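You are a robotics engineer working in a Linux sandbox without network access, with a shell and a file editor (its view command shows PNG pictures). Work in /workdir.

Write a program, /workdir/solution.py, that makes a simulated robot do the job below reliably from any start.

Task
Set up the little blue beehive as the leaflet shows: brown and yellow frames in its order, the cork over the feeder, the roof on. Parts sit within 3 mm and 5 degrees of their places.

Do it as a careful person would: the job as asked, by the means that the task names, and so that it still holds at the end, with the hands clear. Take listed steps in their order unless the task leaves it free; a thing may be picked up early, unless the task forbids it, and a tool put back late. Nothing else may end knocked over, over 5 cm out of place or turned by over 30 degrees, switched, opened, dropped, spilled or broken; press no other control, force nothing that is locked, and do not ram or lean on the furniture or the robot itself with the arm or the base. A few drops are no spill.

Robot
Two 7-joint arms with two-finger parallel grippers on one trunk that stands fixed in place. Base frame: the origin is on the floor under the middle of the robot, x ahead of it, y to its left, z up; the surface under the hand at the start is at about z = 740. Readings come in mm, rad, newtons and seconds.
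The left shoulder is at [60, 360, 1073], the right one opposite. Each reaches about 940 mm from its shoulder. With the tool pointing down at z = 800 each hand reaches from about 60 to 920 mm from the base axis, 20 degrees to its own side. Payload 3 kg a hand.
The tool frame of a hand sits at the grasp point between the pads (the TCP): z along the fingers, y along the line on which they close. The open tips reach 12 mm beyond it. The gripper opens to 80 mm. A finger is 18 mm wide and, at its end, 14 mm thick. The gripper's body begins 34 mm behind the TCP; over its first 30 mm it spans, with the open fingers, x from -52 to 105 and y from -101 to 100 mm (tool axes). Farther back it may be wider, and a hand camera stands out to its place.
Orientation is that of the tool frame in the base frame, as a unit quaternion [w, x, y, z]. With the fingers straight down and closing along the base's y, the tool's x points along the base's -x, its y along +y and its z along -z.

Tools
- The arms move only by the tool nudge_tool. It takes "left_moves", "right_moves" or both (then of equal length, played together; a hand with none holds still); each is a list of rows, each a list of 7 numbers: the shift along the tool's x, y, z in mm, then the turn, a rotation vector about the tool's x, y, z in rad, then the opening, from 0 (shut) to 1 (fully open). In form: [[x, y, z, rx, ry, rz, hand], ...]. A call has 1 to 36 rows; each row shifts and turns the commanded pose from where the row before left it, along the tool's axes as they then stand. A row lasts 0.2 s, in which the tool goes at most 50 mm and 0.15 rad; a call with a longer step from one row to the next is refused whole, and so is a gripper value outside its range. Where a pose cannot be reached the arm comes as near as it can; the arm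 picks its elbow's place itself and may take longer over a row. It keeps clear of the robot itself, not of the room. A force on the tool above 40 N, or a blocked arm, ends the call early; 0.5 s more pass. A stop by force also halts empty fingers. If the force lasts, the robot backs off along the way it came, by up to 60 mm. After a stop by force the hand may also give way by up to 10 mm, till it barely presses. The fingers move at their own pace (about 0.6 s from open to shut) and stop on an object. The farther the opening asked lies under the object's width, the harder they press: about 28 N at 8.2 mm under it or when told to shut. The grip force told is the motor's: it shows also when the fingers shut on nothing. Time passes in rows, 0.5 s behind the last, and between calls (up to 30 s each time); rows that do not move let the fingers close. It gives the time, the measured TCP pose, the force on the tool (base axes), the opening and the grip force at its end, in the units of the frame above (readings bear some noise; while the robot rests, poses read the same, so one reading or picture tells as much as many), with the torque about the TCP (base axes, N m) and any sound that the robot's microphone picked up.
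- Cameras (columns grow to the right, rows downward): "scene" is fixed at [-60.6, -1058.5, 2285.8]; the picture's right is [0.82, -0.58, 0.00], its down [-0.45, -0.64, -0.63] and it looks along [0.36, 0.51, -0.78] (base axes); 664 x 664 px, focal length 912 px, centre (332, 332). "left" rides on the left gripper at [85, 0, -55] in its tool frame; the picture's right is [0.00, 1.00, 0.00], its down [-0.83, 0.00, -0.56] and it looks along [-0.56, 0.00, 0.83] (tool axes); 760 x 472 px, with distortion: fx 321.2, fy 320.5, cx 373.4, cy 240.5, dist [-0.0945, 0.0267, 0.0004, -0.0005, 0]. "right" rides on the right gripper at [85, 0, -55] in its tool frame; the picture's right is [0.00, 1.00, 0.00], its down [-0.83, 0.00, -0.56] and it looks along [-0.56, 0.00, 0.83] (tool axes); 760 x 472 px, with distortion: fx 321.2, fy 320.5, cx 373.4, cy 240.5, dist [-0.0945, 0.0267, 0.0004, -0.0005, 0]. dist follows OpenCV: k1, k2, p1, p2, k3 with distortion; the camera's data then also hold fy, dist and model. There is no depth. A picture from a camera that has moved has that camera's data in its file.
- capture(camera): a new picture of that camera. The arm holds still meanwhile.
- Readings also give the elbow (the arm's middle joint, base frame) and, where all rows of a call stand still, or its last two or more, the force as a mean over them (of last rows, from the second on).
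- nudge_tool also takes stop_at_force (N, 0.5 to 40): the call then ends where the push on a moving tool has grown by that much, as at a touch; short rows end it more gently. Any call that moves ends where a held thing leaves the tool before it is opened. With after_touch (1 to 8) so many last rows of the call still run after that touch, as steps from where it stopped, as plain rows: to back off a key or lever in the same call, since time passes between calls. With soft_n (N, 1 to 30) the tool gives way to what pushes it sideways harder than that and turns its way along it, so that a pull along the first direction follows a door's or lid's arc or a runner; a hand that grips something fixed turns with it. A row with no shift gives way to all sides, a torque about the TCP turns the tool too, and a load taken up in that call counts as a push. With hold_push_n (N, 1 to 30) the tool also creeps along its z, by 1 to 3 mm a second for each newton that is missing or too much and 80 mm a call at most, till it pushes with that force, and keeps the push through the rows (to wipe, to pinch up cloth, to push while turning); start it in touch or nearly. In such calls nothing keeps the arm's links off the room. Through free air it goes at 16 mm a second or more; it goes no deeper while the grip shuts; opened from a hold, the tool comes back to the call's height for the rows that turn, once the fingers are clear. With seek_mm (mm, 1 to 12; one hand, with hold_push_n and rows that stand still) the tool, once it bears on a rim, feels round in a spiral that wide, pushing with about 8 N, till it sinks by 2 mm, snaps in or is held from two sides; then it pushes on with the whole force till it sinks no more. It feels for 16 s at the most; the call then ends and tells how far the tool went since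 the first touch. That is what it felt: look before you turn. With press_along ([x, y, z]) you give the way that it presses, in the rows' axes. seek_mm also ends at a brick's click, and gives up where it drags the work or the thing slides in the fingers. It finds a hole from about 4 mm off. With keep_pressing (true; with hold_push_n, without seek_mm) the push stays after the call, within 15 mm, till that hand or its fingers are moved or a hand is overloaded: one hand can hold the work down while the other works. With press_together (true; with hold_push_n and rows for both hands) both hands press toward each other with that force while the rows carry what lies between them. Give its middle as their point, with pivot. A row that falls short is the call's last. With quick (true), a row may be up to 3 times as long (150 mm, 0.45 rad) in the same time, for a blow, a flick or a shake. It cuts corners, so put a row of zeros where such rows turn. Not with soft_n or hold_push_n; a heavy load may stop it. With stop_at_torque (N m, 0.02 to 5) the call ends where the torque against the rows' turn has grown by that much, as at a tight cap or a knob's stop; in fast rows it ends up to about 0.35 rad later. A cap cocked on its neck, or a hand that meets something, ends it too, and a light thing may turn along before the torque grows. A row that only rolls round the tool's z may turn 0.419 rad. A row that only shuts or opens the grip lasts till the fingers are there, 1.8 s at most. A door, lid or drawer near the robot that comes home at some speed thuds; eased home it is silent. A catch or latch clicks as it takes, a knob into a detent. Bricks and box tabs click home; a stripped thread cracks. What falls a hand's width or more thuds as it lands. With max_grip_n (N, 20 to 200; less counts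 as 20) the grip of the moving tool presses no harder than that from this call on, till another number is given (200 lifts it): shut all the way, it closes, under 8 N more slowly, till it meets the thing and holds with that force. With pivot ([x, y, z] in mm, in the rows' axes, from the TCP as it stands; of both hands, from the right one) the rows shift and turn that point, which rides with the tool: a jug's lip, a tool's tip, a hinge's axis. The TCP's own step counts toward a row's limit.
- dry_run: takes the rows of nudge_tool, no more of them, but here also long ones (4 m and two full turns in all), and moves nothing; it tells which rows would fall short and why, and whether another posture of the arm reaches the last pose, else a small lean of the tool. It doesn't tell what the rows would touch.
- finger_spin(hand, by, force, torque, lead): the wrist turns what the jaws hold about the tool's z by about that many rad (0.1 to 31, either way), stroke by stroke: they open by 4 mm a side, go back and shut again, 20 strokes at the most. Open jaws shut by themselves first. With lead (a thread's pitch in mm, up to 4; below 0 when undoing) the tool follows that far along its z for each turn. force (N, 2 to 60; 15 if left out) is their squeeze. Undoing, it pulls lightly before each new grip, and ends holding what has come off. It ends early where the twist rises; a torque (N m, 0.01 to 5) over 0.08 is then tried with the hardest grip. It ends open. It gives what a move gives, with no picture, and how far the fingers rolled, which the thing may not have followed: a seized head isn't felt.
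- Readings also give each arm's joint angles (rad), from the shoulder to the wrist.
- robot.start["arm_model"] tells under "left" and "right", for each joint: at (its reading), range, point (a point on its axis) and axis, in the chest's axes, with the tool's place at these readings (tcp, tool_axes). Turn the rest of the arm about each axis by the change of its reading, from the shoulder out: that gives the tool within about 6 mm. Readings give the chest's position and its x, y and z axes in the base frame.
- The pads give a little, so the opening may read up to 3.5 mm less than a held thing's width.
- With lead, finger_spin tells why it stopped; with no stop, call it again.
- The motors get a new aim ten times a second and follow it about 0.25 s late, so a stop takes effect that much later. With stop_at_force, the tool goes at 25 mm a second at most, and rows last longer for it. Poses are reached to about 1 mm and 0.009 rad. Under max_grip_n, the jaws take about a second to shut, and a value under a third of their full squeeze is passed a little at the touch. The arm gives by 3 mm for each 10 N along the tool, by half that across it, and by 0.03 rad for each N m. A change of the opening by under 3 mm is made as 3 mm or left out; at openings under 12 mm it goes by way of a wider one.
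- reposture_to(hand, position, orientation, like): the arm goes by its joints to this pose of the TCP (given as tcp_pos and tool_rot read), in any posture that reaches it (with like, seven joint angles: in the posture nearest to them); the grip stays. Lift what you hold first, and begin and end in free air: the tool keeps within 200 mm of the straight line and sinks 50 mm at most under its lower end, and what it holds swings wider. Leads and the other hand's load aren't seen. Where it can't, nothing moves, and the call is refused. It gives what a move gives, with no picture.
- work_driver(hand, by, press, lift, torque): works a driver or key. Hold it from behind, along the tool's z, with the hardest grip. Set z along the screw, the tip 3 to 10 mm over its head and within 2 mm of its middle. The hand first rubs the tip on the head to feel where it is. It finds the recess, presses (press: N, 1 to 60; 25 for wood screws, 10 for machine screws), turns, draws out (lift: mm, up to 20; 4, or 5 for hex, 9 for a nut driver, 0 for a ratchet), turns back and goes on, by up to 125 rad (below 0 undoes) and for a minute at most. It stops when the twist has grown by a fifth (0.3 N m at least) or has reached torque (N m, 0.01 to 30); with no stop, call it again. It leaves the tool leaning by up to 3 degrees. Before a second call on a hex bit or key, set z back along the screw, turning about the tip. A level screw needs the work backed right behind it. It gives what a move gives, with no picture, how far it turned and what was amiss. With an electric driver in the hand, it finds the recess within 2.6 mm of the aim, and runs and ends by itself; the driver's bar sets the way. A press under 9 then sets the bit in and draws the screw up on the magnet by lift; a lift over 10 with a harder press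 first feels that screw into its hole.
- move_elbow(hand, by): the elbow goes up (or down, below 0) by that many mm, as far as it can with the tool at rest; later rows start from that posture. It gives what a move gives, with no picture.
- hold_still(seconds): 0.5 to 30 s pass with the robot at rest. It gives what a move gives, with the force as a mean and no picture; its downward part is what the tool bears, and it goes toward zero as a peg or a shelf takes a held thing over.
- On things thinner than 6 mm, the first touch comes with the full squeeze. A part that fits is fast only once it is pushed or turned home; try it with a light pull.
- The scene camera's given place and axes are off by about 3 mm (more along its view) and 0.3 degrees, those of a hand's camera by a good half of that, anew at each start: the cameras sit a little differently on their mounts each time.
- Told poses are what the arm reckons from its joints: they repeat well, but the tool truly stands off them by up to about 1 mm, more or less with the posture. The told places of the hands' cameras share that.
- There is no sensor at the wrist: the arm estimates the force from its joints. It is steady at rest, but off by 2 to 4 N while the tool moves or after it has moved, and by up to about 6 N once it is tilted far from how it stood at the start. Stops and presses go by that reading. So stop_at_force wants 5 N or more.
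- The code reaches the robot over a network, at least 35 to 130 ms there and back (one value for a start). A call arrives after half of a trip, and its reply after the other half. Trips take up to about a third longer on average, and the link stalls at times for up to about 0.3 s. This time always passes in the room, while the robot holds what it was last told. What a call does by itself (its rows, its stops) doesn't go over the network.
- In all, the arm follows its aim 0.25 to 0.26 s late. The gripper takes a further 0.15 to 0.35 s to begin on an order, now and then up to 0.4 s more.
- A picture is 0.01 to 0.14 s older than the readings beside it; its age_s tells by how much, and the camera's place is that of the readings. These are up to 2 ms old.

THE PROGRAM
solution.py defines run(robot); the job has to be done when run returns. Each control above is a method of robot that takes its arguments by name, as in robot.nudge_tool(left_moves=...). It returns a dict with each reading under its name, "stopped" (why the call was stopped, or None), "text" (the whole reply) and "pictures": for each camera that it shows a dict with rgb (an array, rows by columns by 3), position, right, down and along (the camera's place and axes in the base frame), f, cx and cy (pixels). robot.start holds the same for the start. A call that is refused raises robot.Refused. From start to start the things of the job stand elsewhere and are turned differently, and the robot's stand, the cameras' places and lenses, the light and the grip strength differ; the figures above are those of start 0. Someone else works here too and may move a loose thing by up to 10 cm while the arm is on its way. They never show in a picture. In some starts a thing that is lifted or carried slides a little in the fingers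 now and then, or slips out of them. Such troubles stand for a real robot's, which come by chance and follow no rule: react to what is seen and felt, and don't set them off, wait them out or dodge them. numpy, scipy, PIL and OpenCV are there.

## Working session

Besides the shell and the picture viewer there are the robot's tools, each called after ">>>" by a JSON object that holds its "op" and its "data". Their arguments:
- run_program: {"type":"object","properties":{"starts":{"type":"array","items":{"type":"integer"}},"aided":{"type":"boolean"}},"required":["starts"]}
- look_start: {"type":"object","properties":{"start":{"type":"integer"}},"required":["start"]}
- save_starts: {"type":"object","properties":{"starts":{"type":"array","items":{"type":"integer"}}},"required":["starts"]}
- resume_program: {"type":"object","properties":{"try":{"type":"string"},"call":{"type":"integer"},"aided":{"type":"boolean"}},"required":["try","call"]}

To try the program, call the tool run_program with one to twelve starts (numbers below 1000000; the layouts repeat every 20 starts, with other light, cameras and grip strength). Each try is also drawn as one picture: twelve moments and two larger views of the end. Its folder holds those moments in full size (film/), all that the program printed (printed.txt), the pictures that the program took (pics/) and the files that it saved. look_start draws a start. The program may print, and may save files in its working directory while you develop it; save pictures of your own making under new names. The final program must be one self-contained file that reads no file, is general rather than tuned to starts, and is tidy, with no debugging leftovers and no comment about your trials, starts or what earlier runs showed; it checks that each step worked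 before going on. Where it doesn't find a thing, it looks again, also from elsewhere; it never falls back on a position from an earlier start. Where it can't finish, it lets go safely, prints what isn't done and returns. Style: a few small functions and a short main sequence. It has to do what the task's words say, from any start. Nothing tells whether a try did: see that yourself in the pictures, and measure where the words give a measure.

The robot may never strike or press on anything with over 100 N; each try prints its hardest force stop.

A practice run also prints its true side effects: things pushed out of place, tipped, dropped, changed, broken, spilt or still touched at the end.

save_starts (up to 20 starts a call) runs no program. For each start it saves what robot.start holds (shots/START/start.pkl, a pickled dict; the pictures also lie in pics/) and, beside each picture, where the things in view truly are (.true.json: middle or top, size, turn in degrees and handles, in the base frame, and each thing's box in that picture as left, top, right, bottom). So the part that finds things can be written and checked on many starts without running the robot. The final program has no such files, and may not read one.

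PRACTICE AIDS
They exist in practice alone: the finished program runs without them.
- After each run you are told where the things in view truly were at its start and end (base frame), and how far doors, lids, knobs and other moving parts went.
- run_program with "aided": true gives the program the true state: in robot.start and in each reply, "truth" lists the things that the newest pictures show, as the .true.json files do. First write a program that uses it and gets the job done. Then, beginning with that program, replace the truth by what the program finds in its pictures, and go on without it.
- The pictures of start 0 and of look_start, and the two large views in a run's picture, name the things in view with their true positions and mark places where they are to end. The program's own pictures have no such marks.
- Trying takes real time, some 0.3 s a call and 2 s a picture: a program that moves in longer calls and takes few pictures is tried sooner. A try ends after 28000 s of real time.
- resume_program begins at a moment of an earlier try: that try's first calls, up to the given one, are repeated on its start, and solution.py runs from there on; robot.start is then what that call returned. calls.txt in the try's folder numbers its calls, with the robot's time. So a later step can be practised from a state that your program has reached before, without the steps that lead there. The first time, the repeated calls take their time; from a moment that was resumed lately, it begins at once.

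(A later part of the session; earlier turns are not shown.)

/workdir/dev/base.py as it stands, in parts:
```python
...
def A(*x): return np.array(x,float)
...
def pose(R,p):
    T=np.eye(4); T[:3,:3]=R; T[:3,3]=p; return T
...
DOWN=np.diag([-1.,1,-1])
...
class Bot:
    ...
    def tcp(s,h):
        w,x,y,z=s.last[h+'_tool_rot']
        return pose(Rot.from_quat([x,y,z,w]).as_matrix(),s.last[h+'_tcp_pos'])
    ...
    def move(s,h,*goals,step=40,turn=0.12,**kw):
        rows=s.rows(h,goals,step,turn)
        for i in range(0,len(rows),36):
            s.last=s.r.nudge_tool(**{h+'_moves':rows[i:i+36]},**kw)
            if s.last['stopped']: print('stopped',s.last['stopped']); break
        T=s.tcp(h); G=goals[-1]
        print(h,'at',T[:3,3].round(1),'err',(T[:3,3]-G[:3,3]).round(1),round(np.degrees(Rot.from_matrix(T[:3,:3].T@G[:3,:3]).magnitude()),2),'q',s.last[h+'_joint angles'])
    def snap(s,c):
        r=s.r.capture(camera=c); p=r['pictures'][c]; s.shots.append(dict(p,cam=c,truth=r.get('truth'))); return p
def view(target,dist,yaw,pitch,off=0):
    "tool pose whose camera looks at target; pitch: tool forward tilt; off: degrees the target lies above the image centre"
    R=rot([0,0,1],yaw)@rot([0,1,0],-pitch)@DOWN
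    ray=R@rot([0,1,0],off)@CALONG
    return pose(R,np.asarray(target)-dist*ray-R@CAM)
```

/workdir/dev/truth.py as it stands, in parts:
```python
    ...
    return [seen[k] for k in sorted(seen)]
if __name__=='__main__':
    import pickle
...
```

View /workdir/pics/a.png

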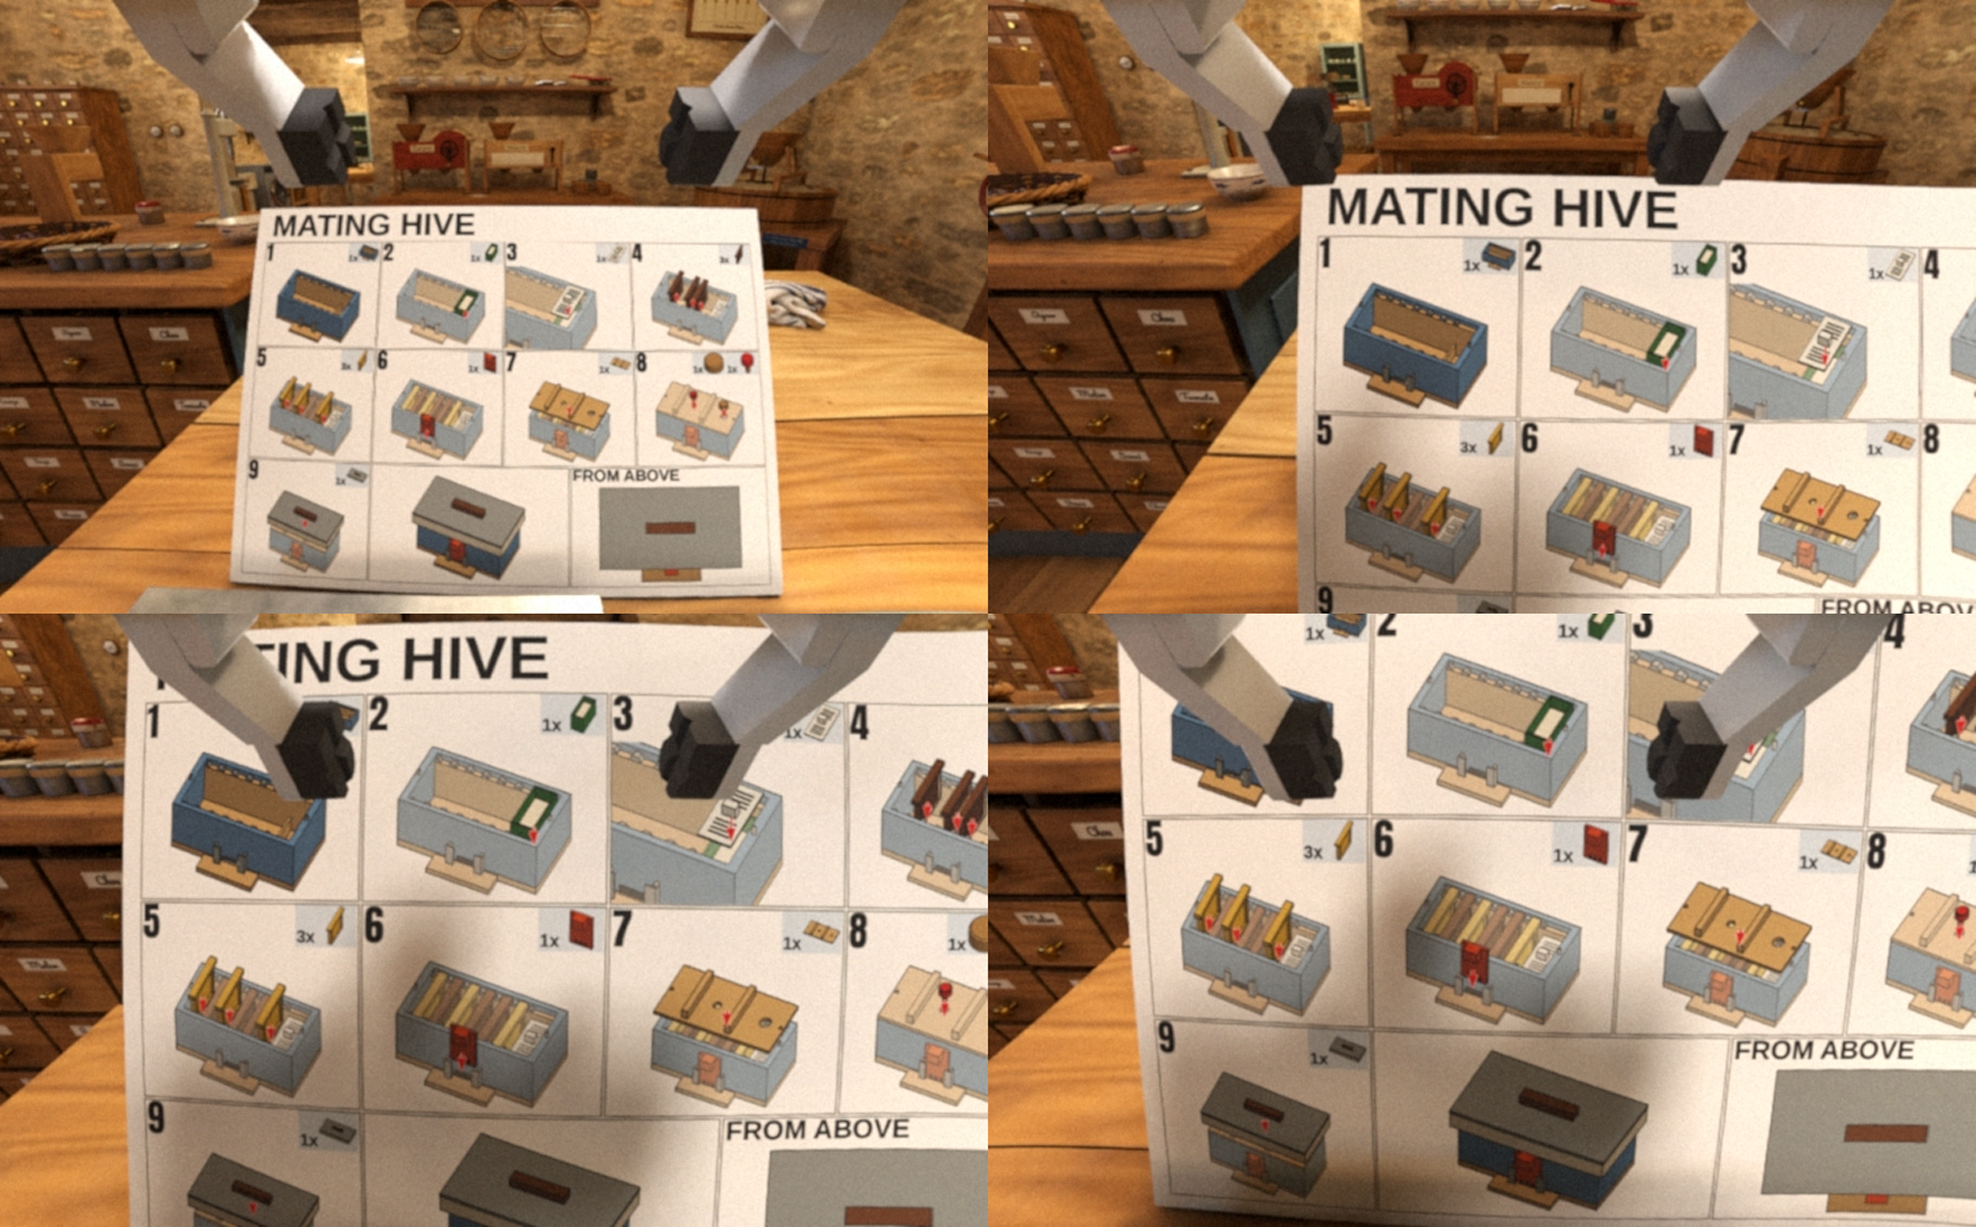

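View /workdir/runs/003_start3/film.png

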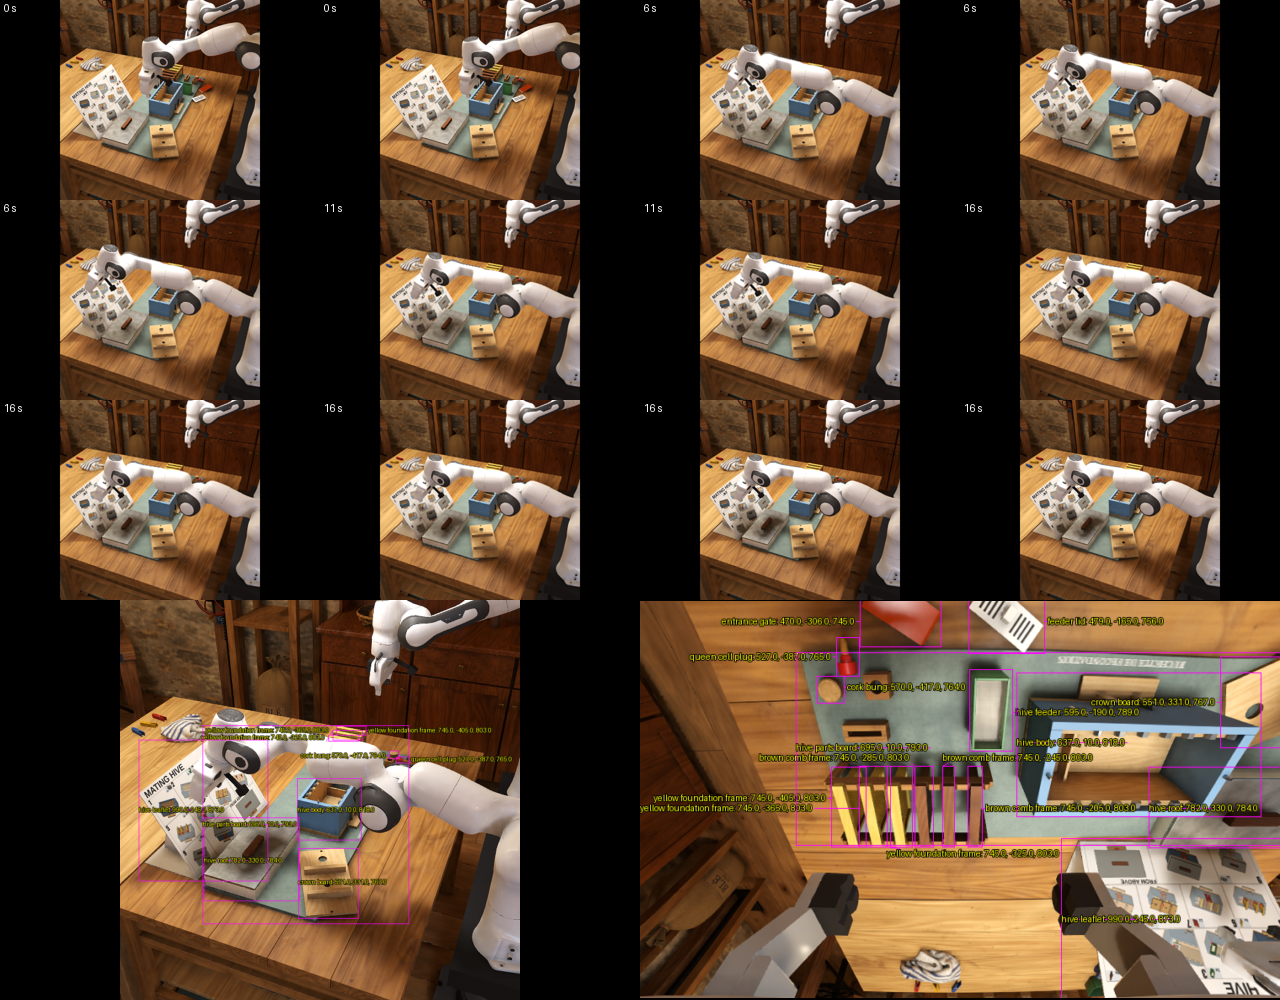

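>>> {"op": "look_start", "data": {"start": 7}}

```text
time: 0.0
left_tcp_pos: [472.1, 250.1, 1052.8]
left_tool_rot: [0.0, -0.001, 1.0, 0.0]
left_ft_force: [0.0, 0.0, 0.0]
left_torque: [0.0, 0.0, 0.0]
left_grip_width: 80.0
left_grip_force: 0.0
left_joint angles: [0.112, -0.347, 0.143, 2.487, 0.058, 1.0, 0.215]
left_elbow: [28.1, 352.2, 1398.0]
right_tcp_pos: [545.4, -193.6, 1101.2]
right_tool_rot: [0.0, -0.001, 1.0, 0.0]
right_ft_force: [0.0, 0.0, 0.0]
right_torque: [0.0, 0.0, 0.0]
right_grip_width: 80.0
right_grip_force: 0.1
right_joint angles: [0.22, -0.126, 0.106, 2.135, 0.014, 1.133, 0.318]
right_elbow: [99.1, -341.8, 1397.0]
chest position: [-0.0, -0.2, 1072.9]
chest axes: [[1.0, 0.0, 0.0], [0.0, 1.0, 0.0], [0.0, 0.0, 1.0]]
pictures: runs/004_start7/pics/000_scene.png, runs/004_start7/pics/000_right.png, runs/004_start7/pics/000_left.png
```

```bash
cd /workdir; python3 - <<'E'
import pickle,cv2,numpy as np
S=pickle.load(open('runs/003_start3/shots.pkl','rb'))
ref=S[0]['rgb'][::-1,::-1,::-1].copy()
H=cv2.getPerspectiveTransform(np.float32([[201,161],[582,161],[602,459],[177,447]]),np.float32([[0,0],[840,0],[840,594],[0,594]]))
ref=cv2.warpPerspective(ref,H,(840,594),flags=cv2.INTER_CUBIC)
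cv2.imwrite('pics/leaf.png',ref)
sift=cv2.AffineFeature_create(cv2.SIFT_create())
k0,d0=sift.detectAndCompute(cv2.resize(ref,None,fx=.5,fy=.5,interpolation=cv2.INTER_AREA),None)
out=[]
for i in range(20):
    best=None
    for c in ('scene','left'):
        im=cv2.imread(f'shots/{i}/pics/000_{c}.png')
        k,d=cv2.SIFT_create().detectAndCompute(im,None)
        m=[a for a,b in cv2.BFMatcher().knnMatch(d,d0,k=2) if a.distance<260]
        if len(m)<8: continue
        Hh,inl=cv2.findHomography(np.float32([k[a.queryIdx].pt for a in m]),np.float32([k0[a.trainIdx].pt for a in m])*2,cv2.RANSAC,8)
        if Hh is not None and (best is None or inl.sum()>best[0]): best=(inl.sum(),cv2.warpPerspective(im,Hh,(840,594),flags=cv2.INTER_CUBIC))
    o=best[1][40:400] if best else np.zeros((360,840,3),np.uint8)
    o=cv2.resize(o,(660,283)); cv2.putText(o,str(i),(5,30),0,1,(0,0,255),2); out.append(o)
out.append(cv2.resize(ref[40:400],(660,283)))
cv2.imwrite('pics/a.png',np.vstack([np.hstack(out[j:j+3]) for j in range(0,21,3)]))
E
```

```text
(no output)
```

View /workdir/pics/a.png

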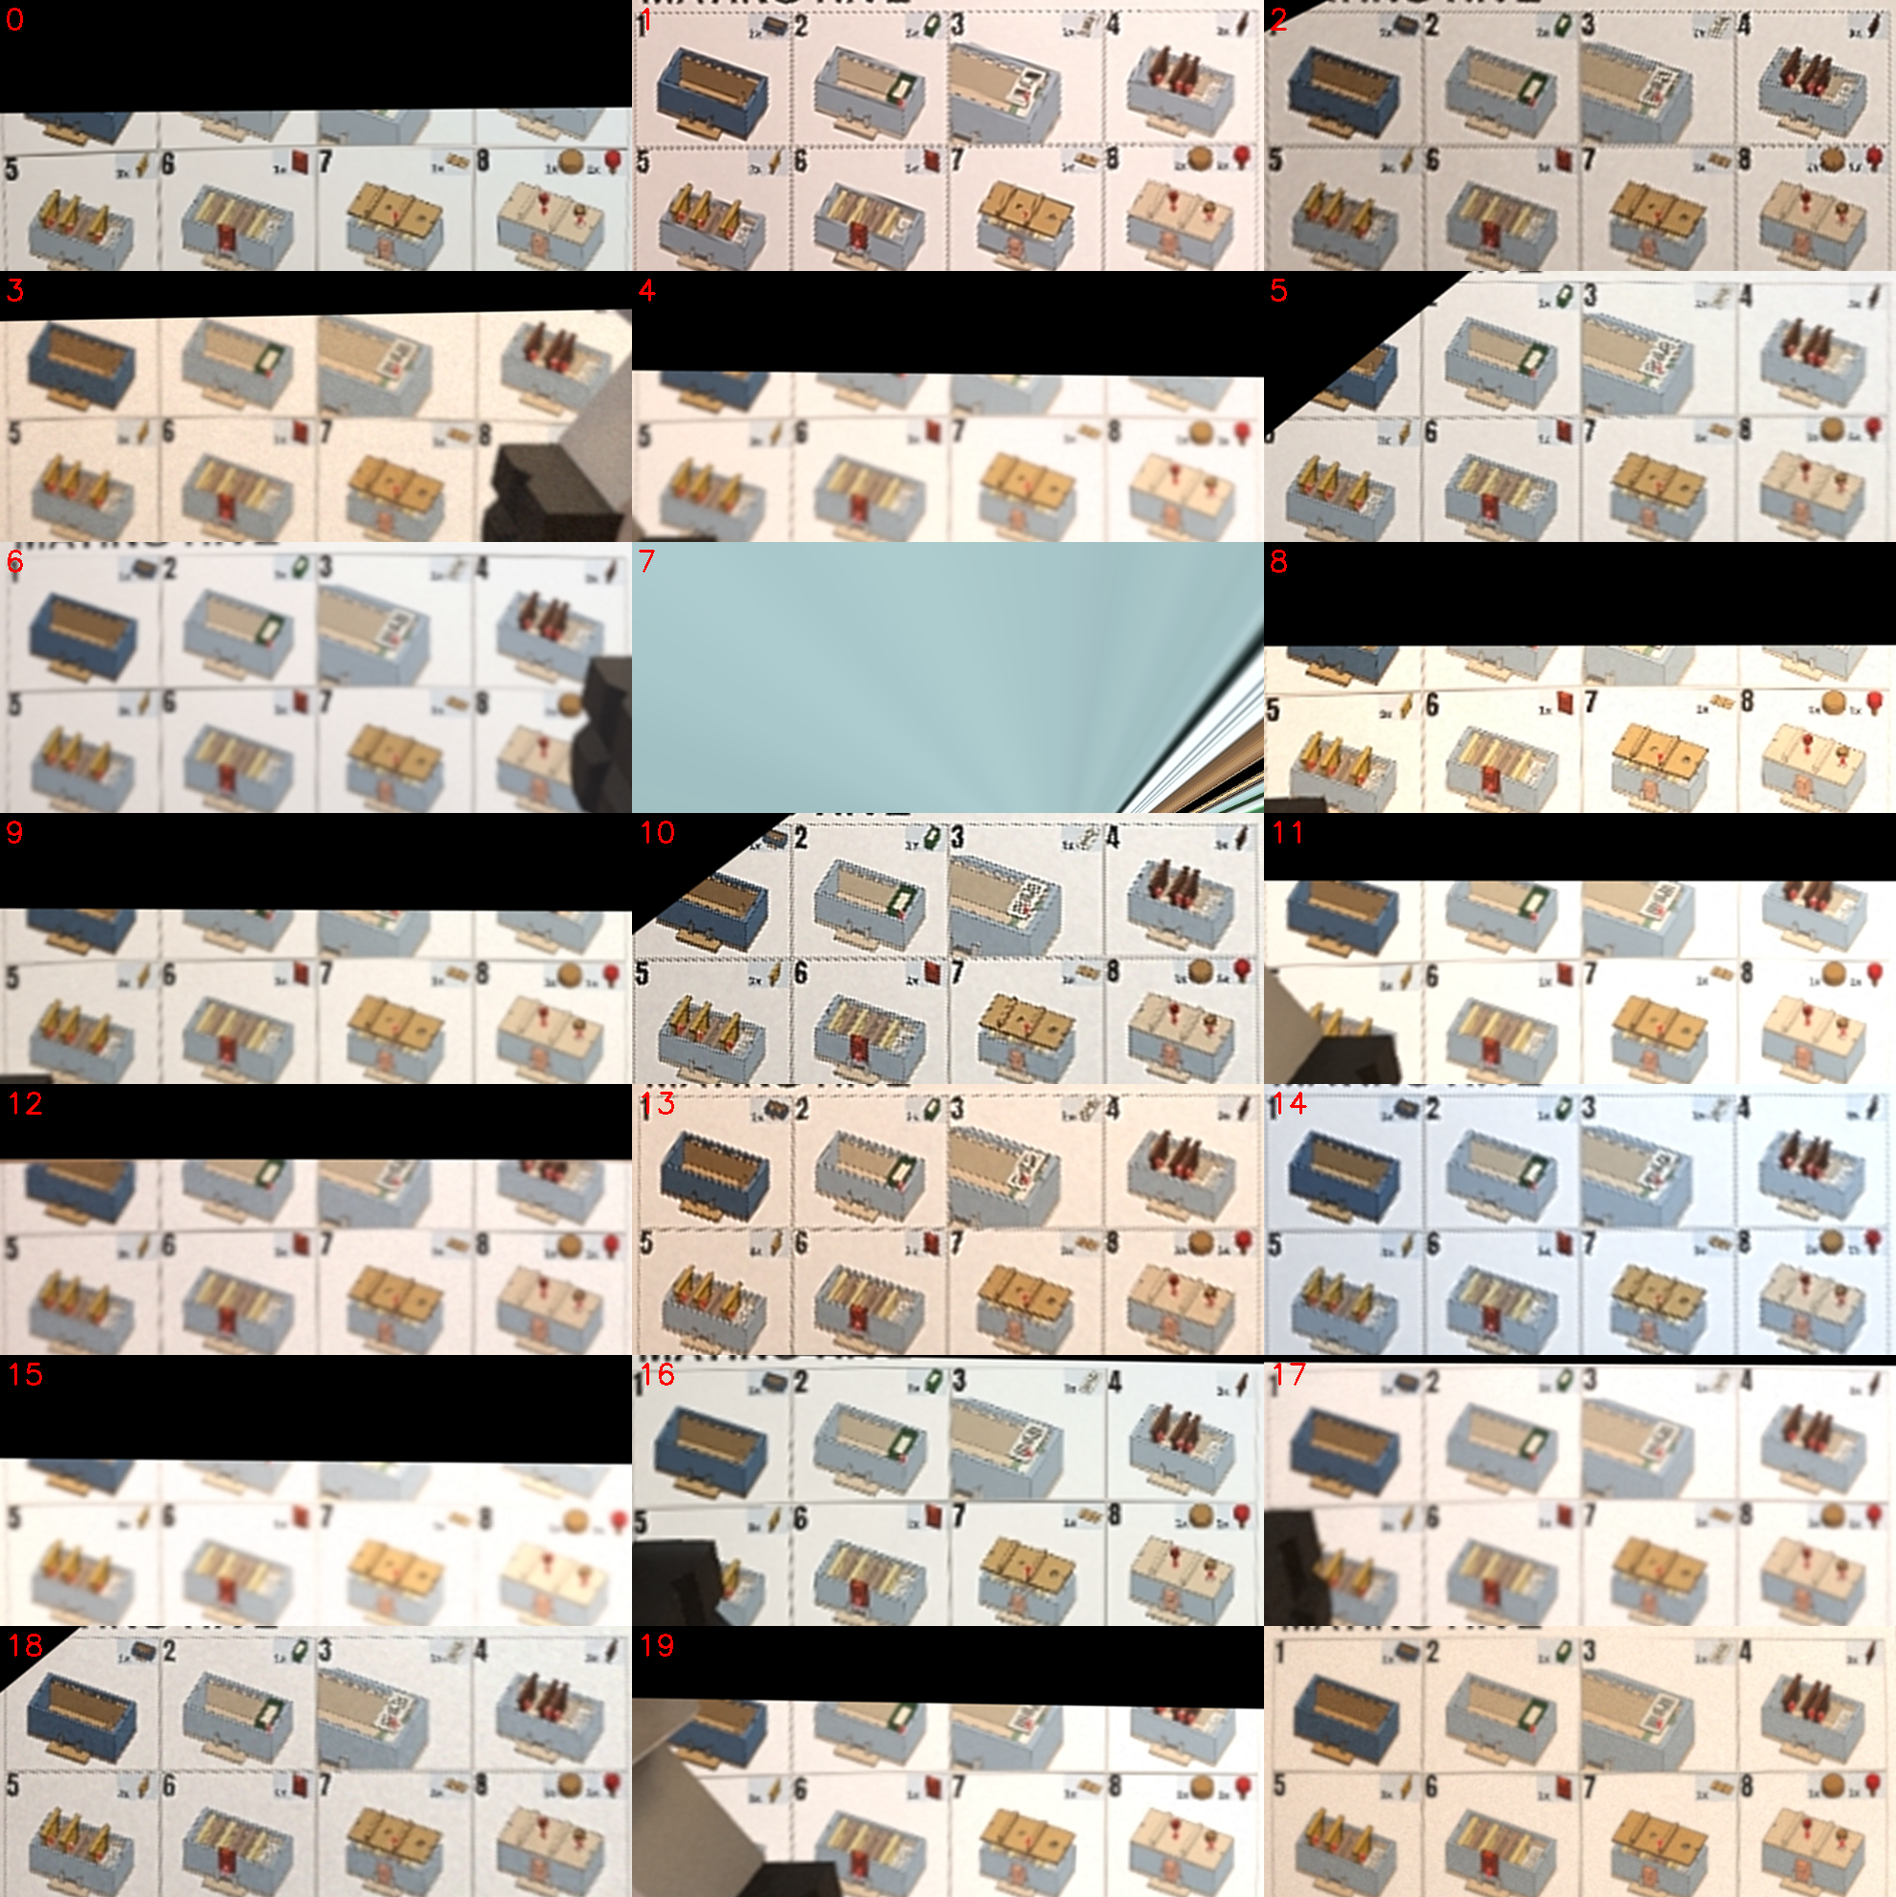

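```bash
cd /workdir; cat > /tmp/main.py <<'E'
def run(robot):
    b=Bot(robot)
    T={}
    for t in robot.start['truth']: T[t['name']]=A(*t['centre']) if 'centre' in t else None
    H=T['hive body']; H[2]=870
    def shot(h,*a,tag=''):
        G=view(*a); b.move(h,G); b.snap(h); b.shots[-1]['tag']=tag; b.shots[-1]['tcp']=b.tcp(h)
    def up(h,z=1050):
        G=b.tcp(h); G[2,3]=max(z,G[2,3]); b.move(h,G)
    b.move('right',pose(DOWN,[450,-400,1100]))
    shot('left',H,200,0,-34,8,tag='top')
    shot('left',H+A(0,70,0),150,0,-30,8,tag='topL')
    shot('left',H+A(0,-70,0),150,0,-30,8,tag='topR')
    shot('left',H+A(50,-60,0),140,0,0,0,tag='back')
    shot('left',H+A(50,60,0),140,0,0,0,tag='back')
    shot('left',H+A(-70,0,-60),170,0,-20,0,tag='gatetop')
    shot('left',H+A(-70,0,-60),160,0,-33,0,tag='gatetop')
    up('left',1000)
    shot('left',H+A(-70,0,-60),200,0,10,0,tag='front')
    shot('left',H+A(-70,0,-70),160,0,15,0,tag='front')
    shot('left',H+A(-70,0,-70),160,-50,5,0,tag='front')
    up('left',1000)
    shot('left',H+A(0,-90,-30),170,-70,-10,0,tag='end')
    up('left',1000)
    C=T['crown board']
    shot('left',C,250,0,-34,8,tag='crown')
    shot('left',C,200,0,0,0,tag='crown')
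    shot('left',C,200,70,0,0,tag='crown')
    up('left',1000)
    C=T['hive roof']
    shot('left',C,260,0,-20,8,tag='roof')
    shot('left',C,220,0,10,0,tag='roof')
    up('left',1100)
    b.move('left',pose(DOWN,[450,400,1100]))
    for n in ['hive feeder','feeder lid','entrance gate','cork bung','queen cell plug']:
        C=T[n]+A(0,0,10 if n!='hive feeder' else 30)
        for yaw,pitch in ((0,-30),(0,5),(60,5)):
            G=view(C,150,yaw,pitch,0); G[2,3]=1000; b.move('right',G)
            shot('right',C,165,yaw,pitch,0,tag=n)
            up('right',1000)
    C=H+A(108,-315,-30)
    shot('right',C,220,0,-25,5,tag='rack')
    shot('right',C,180,0,5,0,tag='rack')
    shot('right',C+A(0,-100,-20),180,70,10,0,tag='rack')
    pickle.dump(b.shots,open('shots.pkl','wb'))
E
cat dev/base.py /tmp/main.py > solution.py
```

```text
(no output)
```

>>> {"op": "run_program", "data": {"starts": [7], "aided": true}}

```text
start 7: the program ran to its end; ended at 127 s after 105 calls; force stops 0; side effects: none; picture: runs/005_start7/film.png
truly, at the start (base frame, mm): yellow foundation frame middle [745.0, -225.0, 803.0], turned -90.0 degrees; brown comb frame middle [745.0, -105.0, 803.0], turned -90.0 degrees; yellow foundation frame middle [745.0, -265.0, 803.0], turned -90.0 degrees; brown comb frame middle [745.0, -145.0, 803.0], turned -90.0 degrees; brown comb frame middle [745.0, -185.0, 803.0], turned -90.0 degrees; yellow foundation frame middle [745.0, -305.0, 803.0], turned -90.0 degrees; hive feeder middle [629.0, -116.0, 789.0], turned 150.0 degrees; feeder lid middle [467.0, -153.0, 753.0], turned -83.0 degrees; entrance gate middle [624.0, -275.0, 797.0], turned -90.0 degrees; crown board middle [517.0, 415.0, 767.0], turned -95.0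 degrees; queen cell plug middle [496.0, -319.0, 763.0], turned -133.0 degrees; cork bung middle [559.0, -297.0, 764.0], turned -25.0 degrees; hive roof middle [782.0, 430.0, 784.0], turned -90.0 degrees; hive body middle [637.0, 110.0, 818.0], turned -90.0 degrees; hive parts board middle [695.0, 110.0, 793.0], turned -90.0 degrees
truly, at the end (base frame, mm): yellow foundation frame middle [745.0, -225.0, 803.0], turned -90.0 degrees; brown comb frame middle [745.0, -105.0, 803.0], turned -90.0 degrees; yellow foundation frame middle [745.0, -265.0, 803.0], turned -90.0 degrees; brown comb frame middle [745.0, -145.0, 803.0], turned -90.0 degrees; brown comb frame middle [745.0, -185.0, 803.0], turned -90.0 degrees; yellow foundation frame middle [745.0, -305.0, 803.0], turned -90.0 degrees; hive feeder middle [629.0, -116.0, 789.0], turned 150.0 degrees; feeder lid middle [467.0, -153.0, 753.0], turned -83.0 degrees; entrance gate middle [624.0, -275.0, 797.0], turned -90.0 degrees; crown board middle [517.0, 415.0, 767.0], turned -95.0 degrees; queen cell plug middle [496.0, -319.0, 763.0], turned -133.0 degrees; cork bung middle [559.0, -297.0, 764.0], turned -25.0 degrees; hive roof middle [782.0, 430.0, 784.0], turned -90.0 degrees
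  0.1] 0.17 q [0.278, 0.298, -0.157, 2.215, 0.209, 0.588, -1.089]
right at [ 617.3 -287.5  999.2] err [ 0.1  0.3 -0.8] 0.58 q [0.288, 0.101, -0.176, 2.152, 0.11, 0.845, -1.002]
right at [ 594.4 -297.2 1000.5] err [-0.2 -0.2  0.5] 0.46 q [0.314, 0.37, -0.248, 1.721, 0.122, 1.583, 0.024]
right at [ 593.  -296.7  848.2] err [-0.6  0.3 -0.3] 0.35 q [0.316, 0.588, -0.241, 1.808, 0.178, 1.295, -0.019]
right at [ 592.8 -296.2 1000. ] err [-0.2  0.5  0. ] 0.25 q [0.321, 0.37, -0.253, 1.723, 0.119, 1.585, 0.028]
right at [ 554.8 -297.1 1000.4] err [ 0.7 -0.1  0.4] 0.37 q [0.374, -0.094, -0.243, 2.396, -0.059, 0.754, 0.175]
right at [ 544.1 -296.2  854.2] err [-0.5  0.8 -0.6] 0.32 q [0.351, 0.209, -0.204, 2.496, 0.086, 0.358, 0.077]
right at [ 543.2 -296.6 1000.2] err [-0.9 -0.4  0.2] 0.16 q [0.358, -0.127, -0.223, 2.435, -0.059, 0.747, 0.18]
right at [ 557.4 -300.9 1000.9] err [0.9 0.4 0.9] 0.4 q [0.408, -0.077, -0.307, 2.363, 0.075, 0.801, -1.0]
right at [ 550.7 -311.1  854.1] err [-1.1 -1.6 -0.7] 0.39 q [0.452, 0.237, -0.332, 2.447, 0.335, 0.44, -1.222]
right at [ 551.2 -310.7 1000.6] err [0.5 0.4 0.6] 0.15 q [0.468, -0.099, -0.382, 2.386, 0.038, 0.798, -0.99]
right at [ 531.3 -318.6 1000.4] err [-0.3  0.4  0.4] 0.49 q [0.426, 0.182, -0.37, 1.997, 0.089, 1.496, 0.019]
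right at [ 530.8 -318.2  847.2] err [ 0.2  0.8 -0.3] 0.56 q [0.422, 0.45, -0.36, 2.072, 0.197, 1.19, -0.079]
right at [ 530.2 -318.1 1000.2] err [-0.6  0.1  0.2] 0.25 q [0.436, 0.183, -0.38, 1.995, 0.091, 1.503, 0.007]
right at [ 491.1 -318.9  999.6] err [ 0.   0.1 -0.4] 0.37 q [0.419, -0.3, -0.326, 2.604, -0.161, 0.744, 0.218]
right at [ 481.2 -318.7  854.1] err [-0.4  0.3  0.3] 0.37 q [0.447, 0.075, -0.332, 2.709, 0.07, 0.276, 0.051]
right at [ 481.4 -318.2  999.3] err [ 0.2  0.5 -0.7] 0.28 q [0.456, -0.337, -0.363, 2.634, -0.185, 0.744, 0.241]
right at [ 493.9 -323.6  999.9] err [ 0.4 -0.3 -0.1] 0.4 q [0.644, -0.311, -0.583, 2.567, -0.134, 0.796, -0.881]
right at [ 489.  -330.5  853.9] err [0.2 1.  0.1] 0.3 q [0.716, 0.113, -0.611, 2.653, 0.396, 0.367, -1.304]
right at [ 489.8 -329.3 1000.4] err [0.8 1.2 0.4] 0.15 q [0.689, -0.344, -0.646, 2.583, -0.182, 0.792, -0.852]
right at [ 756.  -216.   974.2] err [-27.4 -11.    0.5] 6.0 q [0.302, 1.185, -0.475, 0.426, 0.466, 1.965, 0.021]
right at [ 720.4 -205.7  932.7] err [-0.8 -0.7  0.2] 0.26 q [0.906, 0.663, -0.789, 1.731, 0.56, 0.895, -0.101]
right at [ 733.8 -335.   909.9] err [-0.3 -0.1 -0.2] 0.47 q [0.431, 0.6, -0.492, 1.731, 0.578, 0.89, -1.573]
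```

```bash
cd /workdir; cat > dev/mont.py <<'E'
import pickle,cv2,numpy as np,sys
def mont(ims,out,cols=2,scale=1.3,labels=None):
    ims=[cv2.resize(np.ascontiguousarray(i),None,fx=scale,fy=scale,interpolation=cv2.INTER_CUBIC) for i in ims]
    h=max(i.shape[0] for i in ims); w=max(i.shape[1] for i in ims)
    rows=(len(ims)+cols-1)//cols
    M=np.zeros((h*rows,w*cols,3),np.uint8)
    for k,i in enumerate(ims):
        if labels: cv2.putText(i,str(labels[k]),(5,22),0,.7,(0,255,255),2)
        M[k//cols*h:k//cols*h+i.shape[0],k%cols*w:k%cols*w+i.shape[1]]=i
    cv2.imwrite(out,M)
if __name__=='__main__':
    S=pickle.load(open(sys.argv[1],'rb')); idx=eval(sys.argv[2])
    mont([S[i]['rgb'][:,:,::-1] for i in idx],sys.argv[3] if len(sys.argv)>3 else 'pics/a.png',labels=[f"{i} {S[i].get('tag','')}" for i in idx])
E
python3 dev/mont.py runs/005_start7/shots.pkl "range(0,6)" pics/a.png; python3 dev/mont.py runs/005_start7/shots.pkl "range(6,12)" pics/b.png
```

```text
(no output)
```

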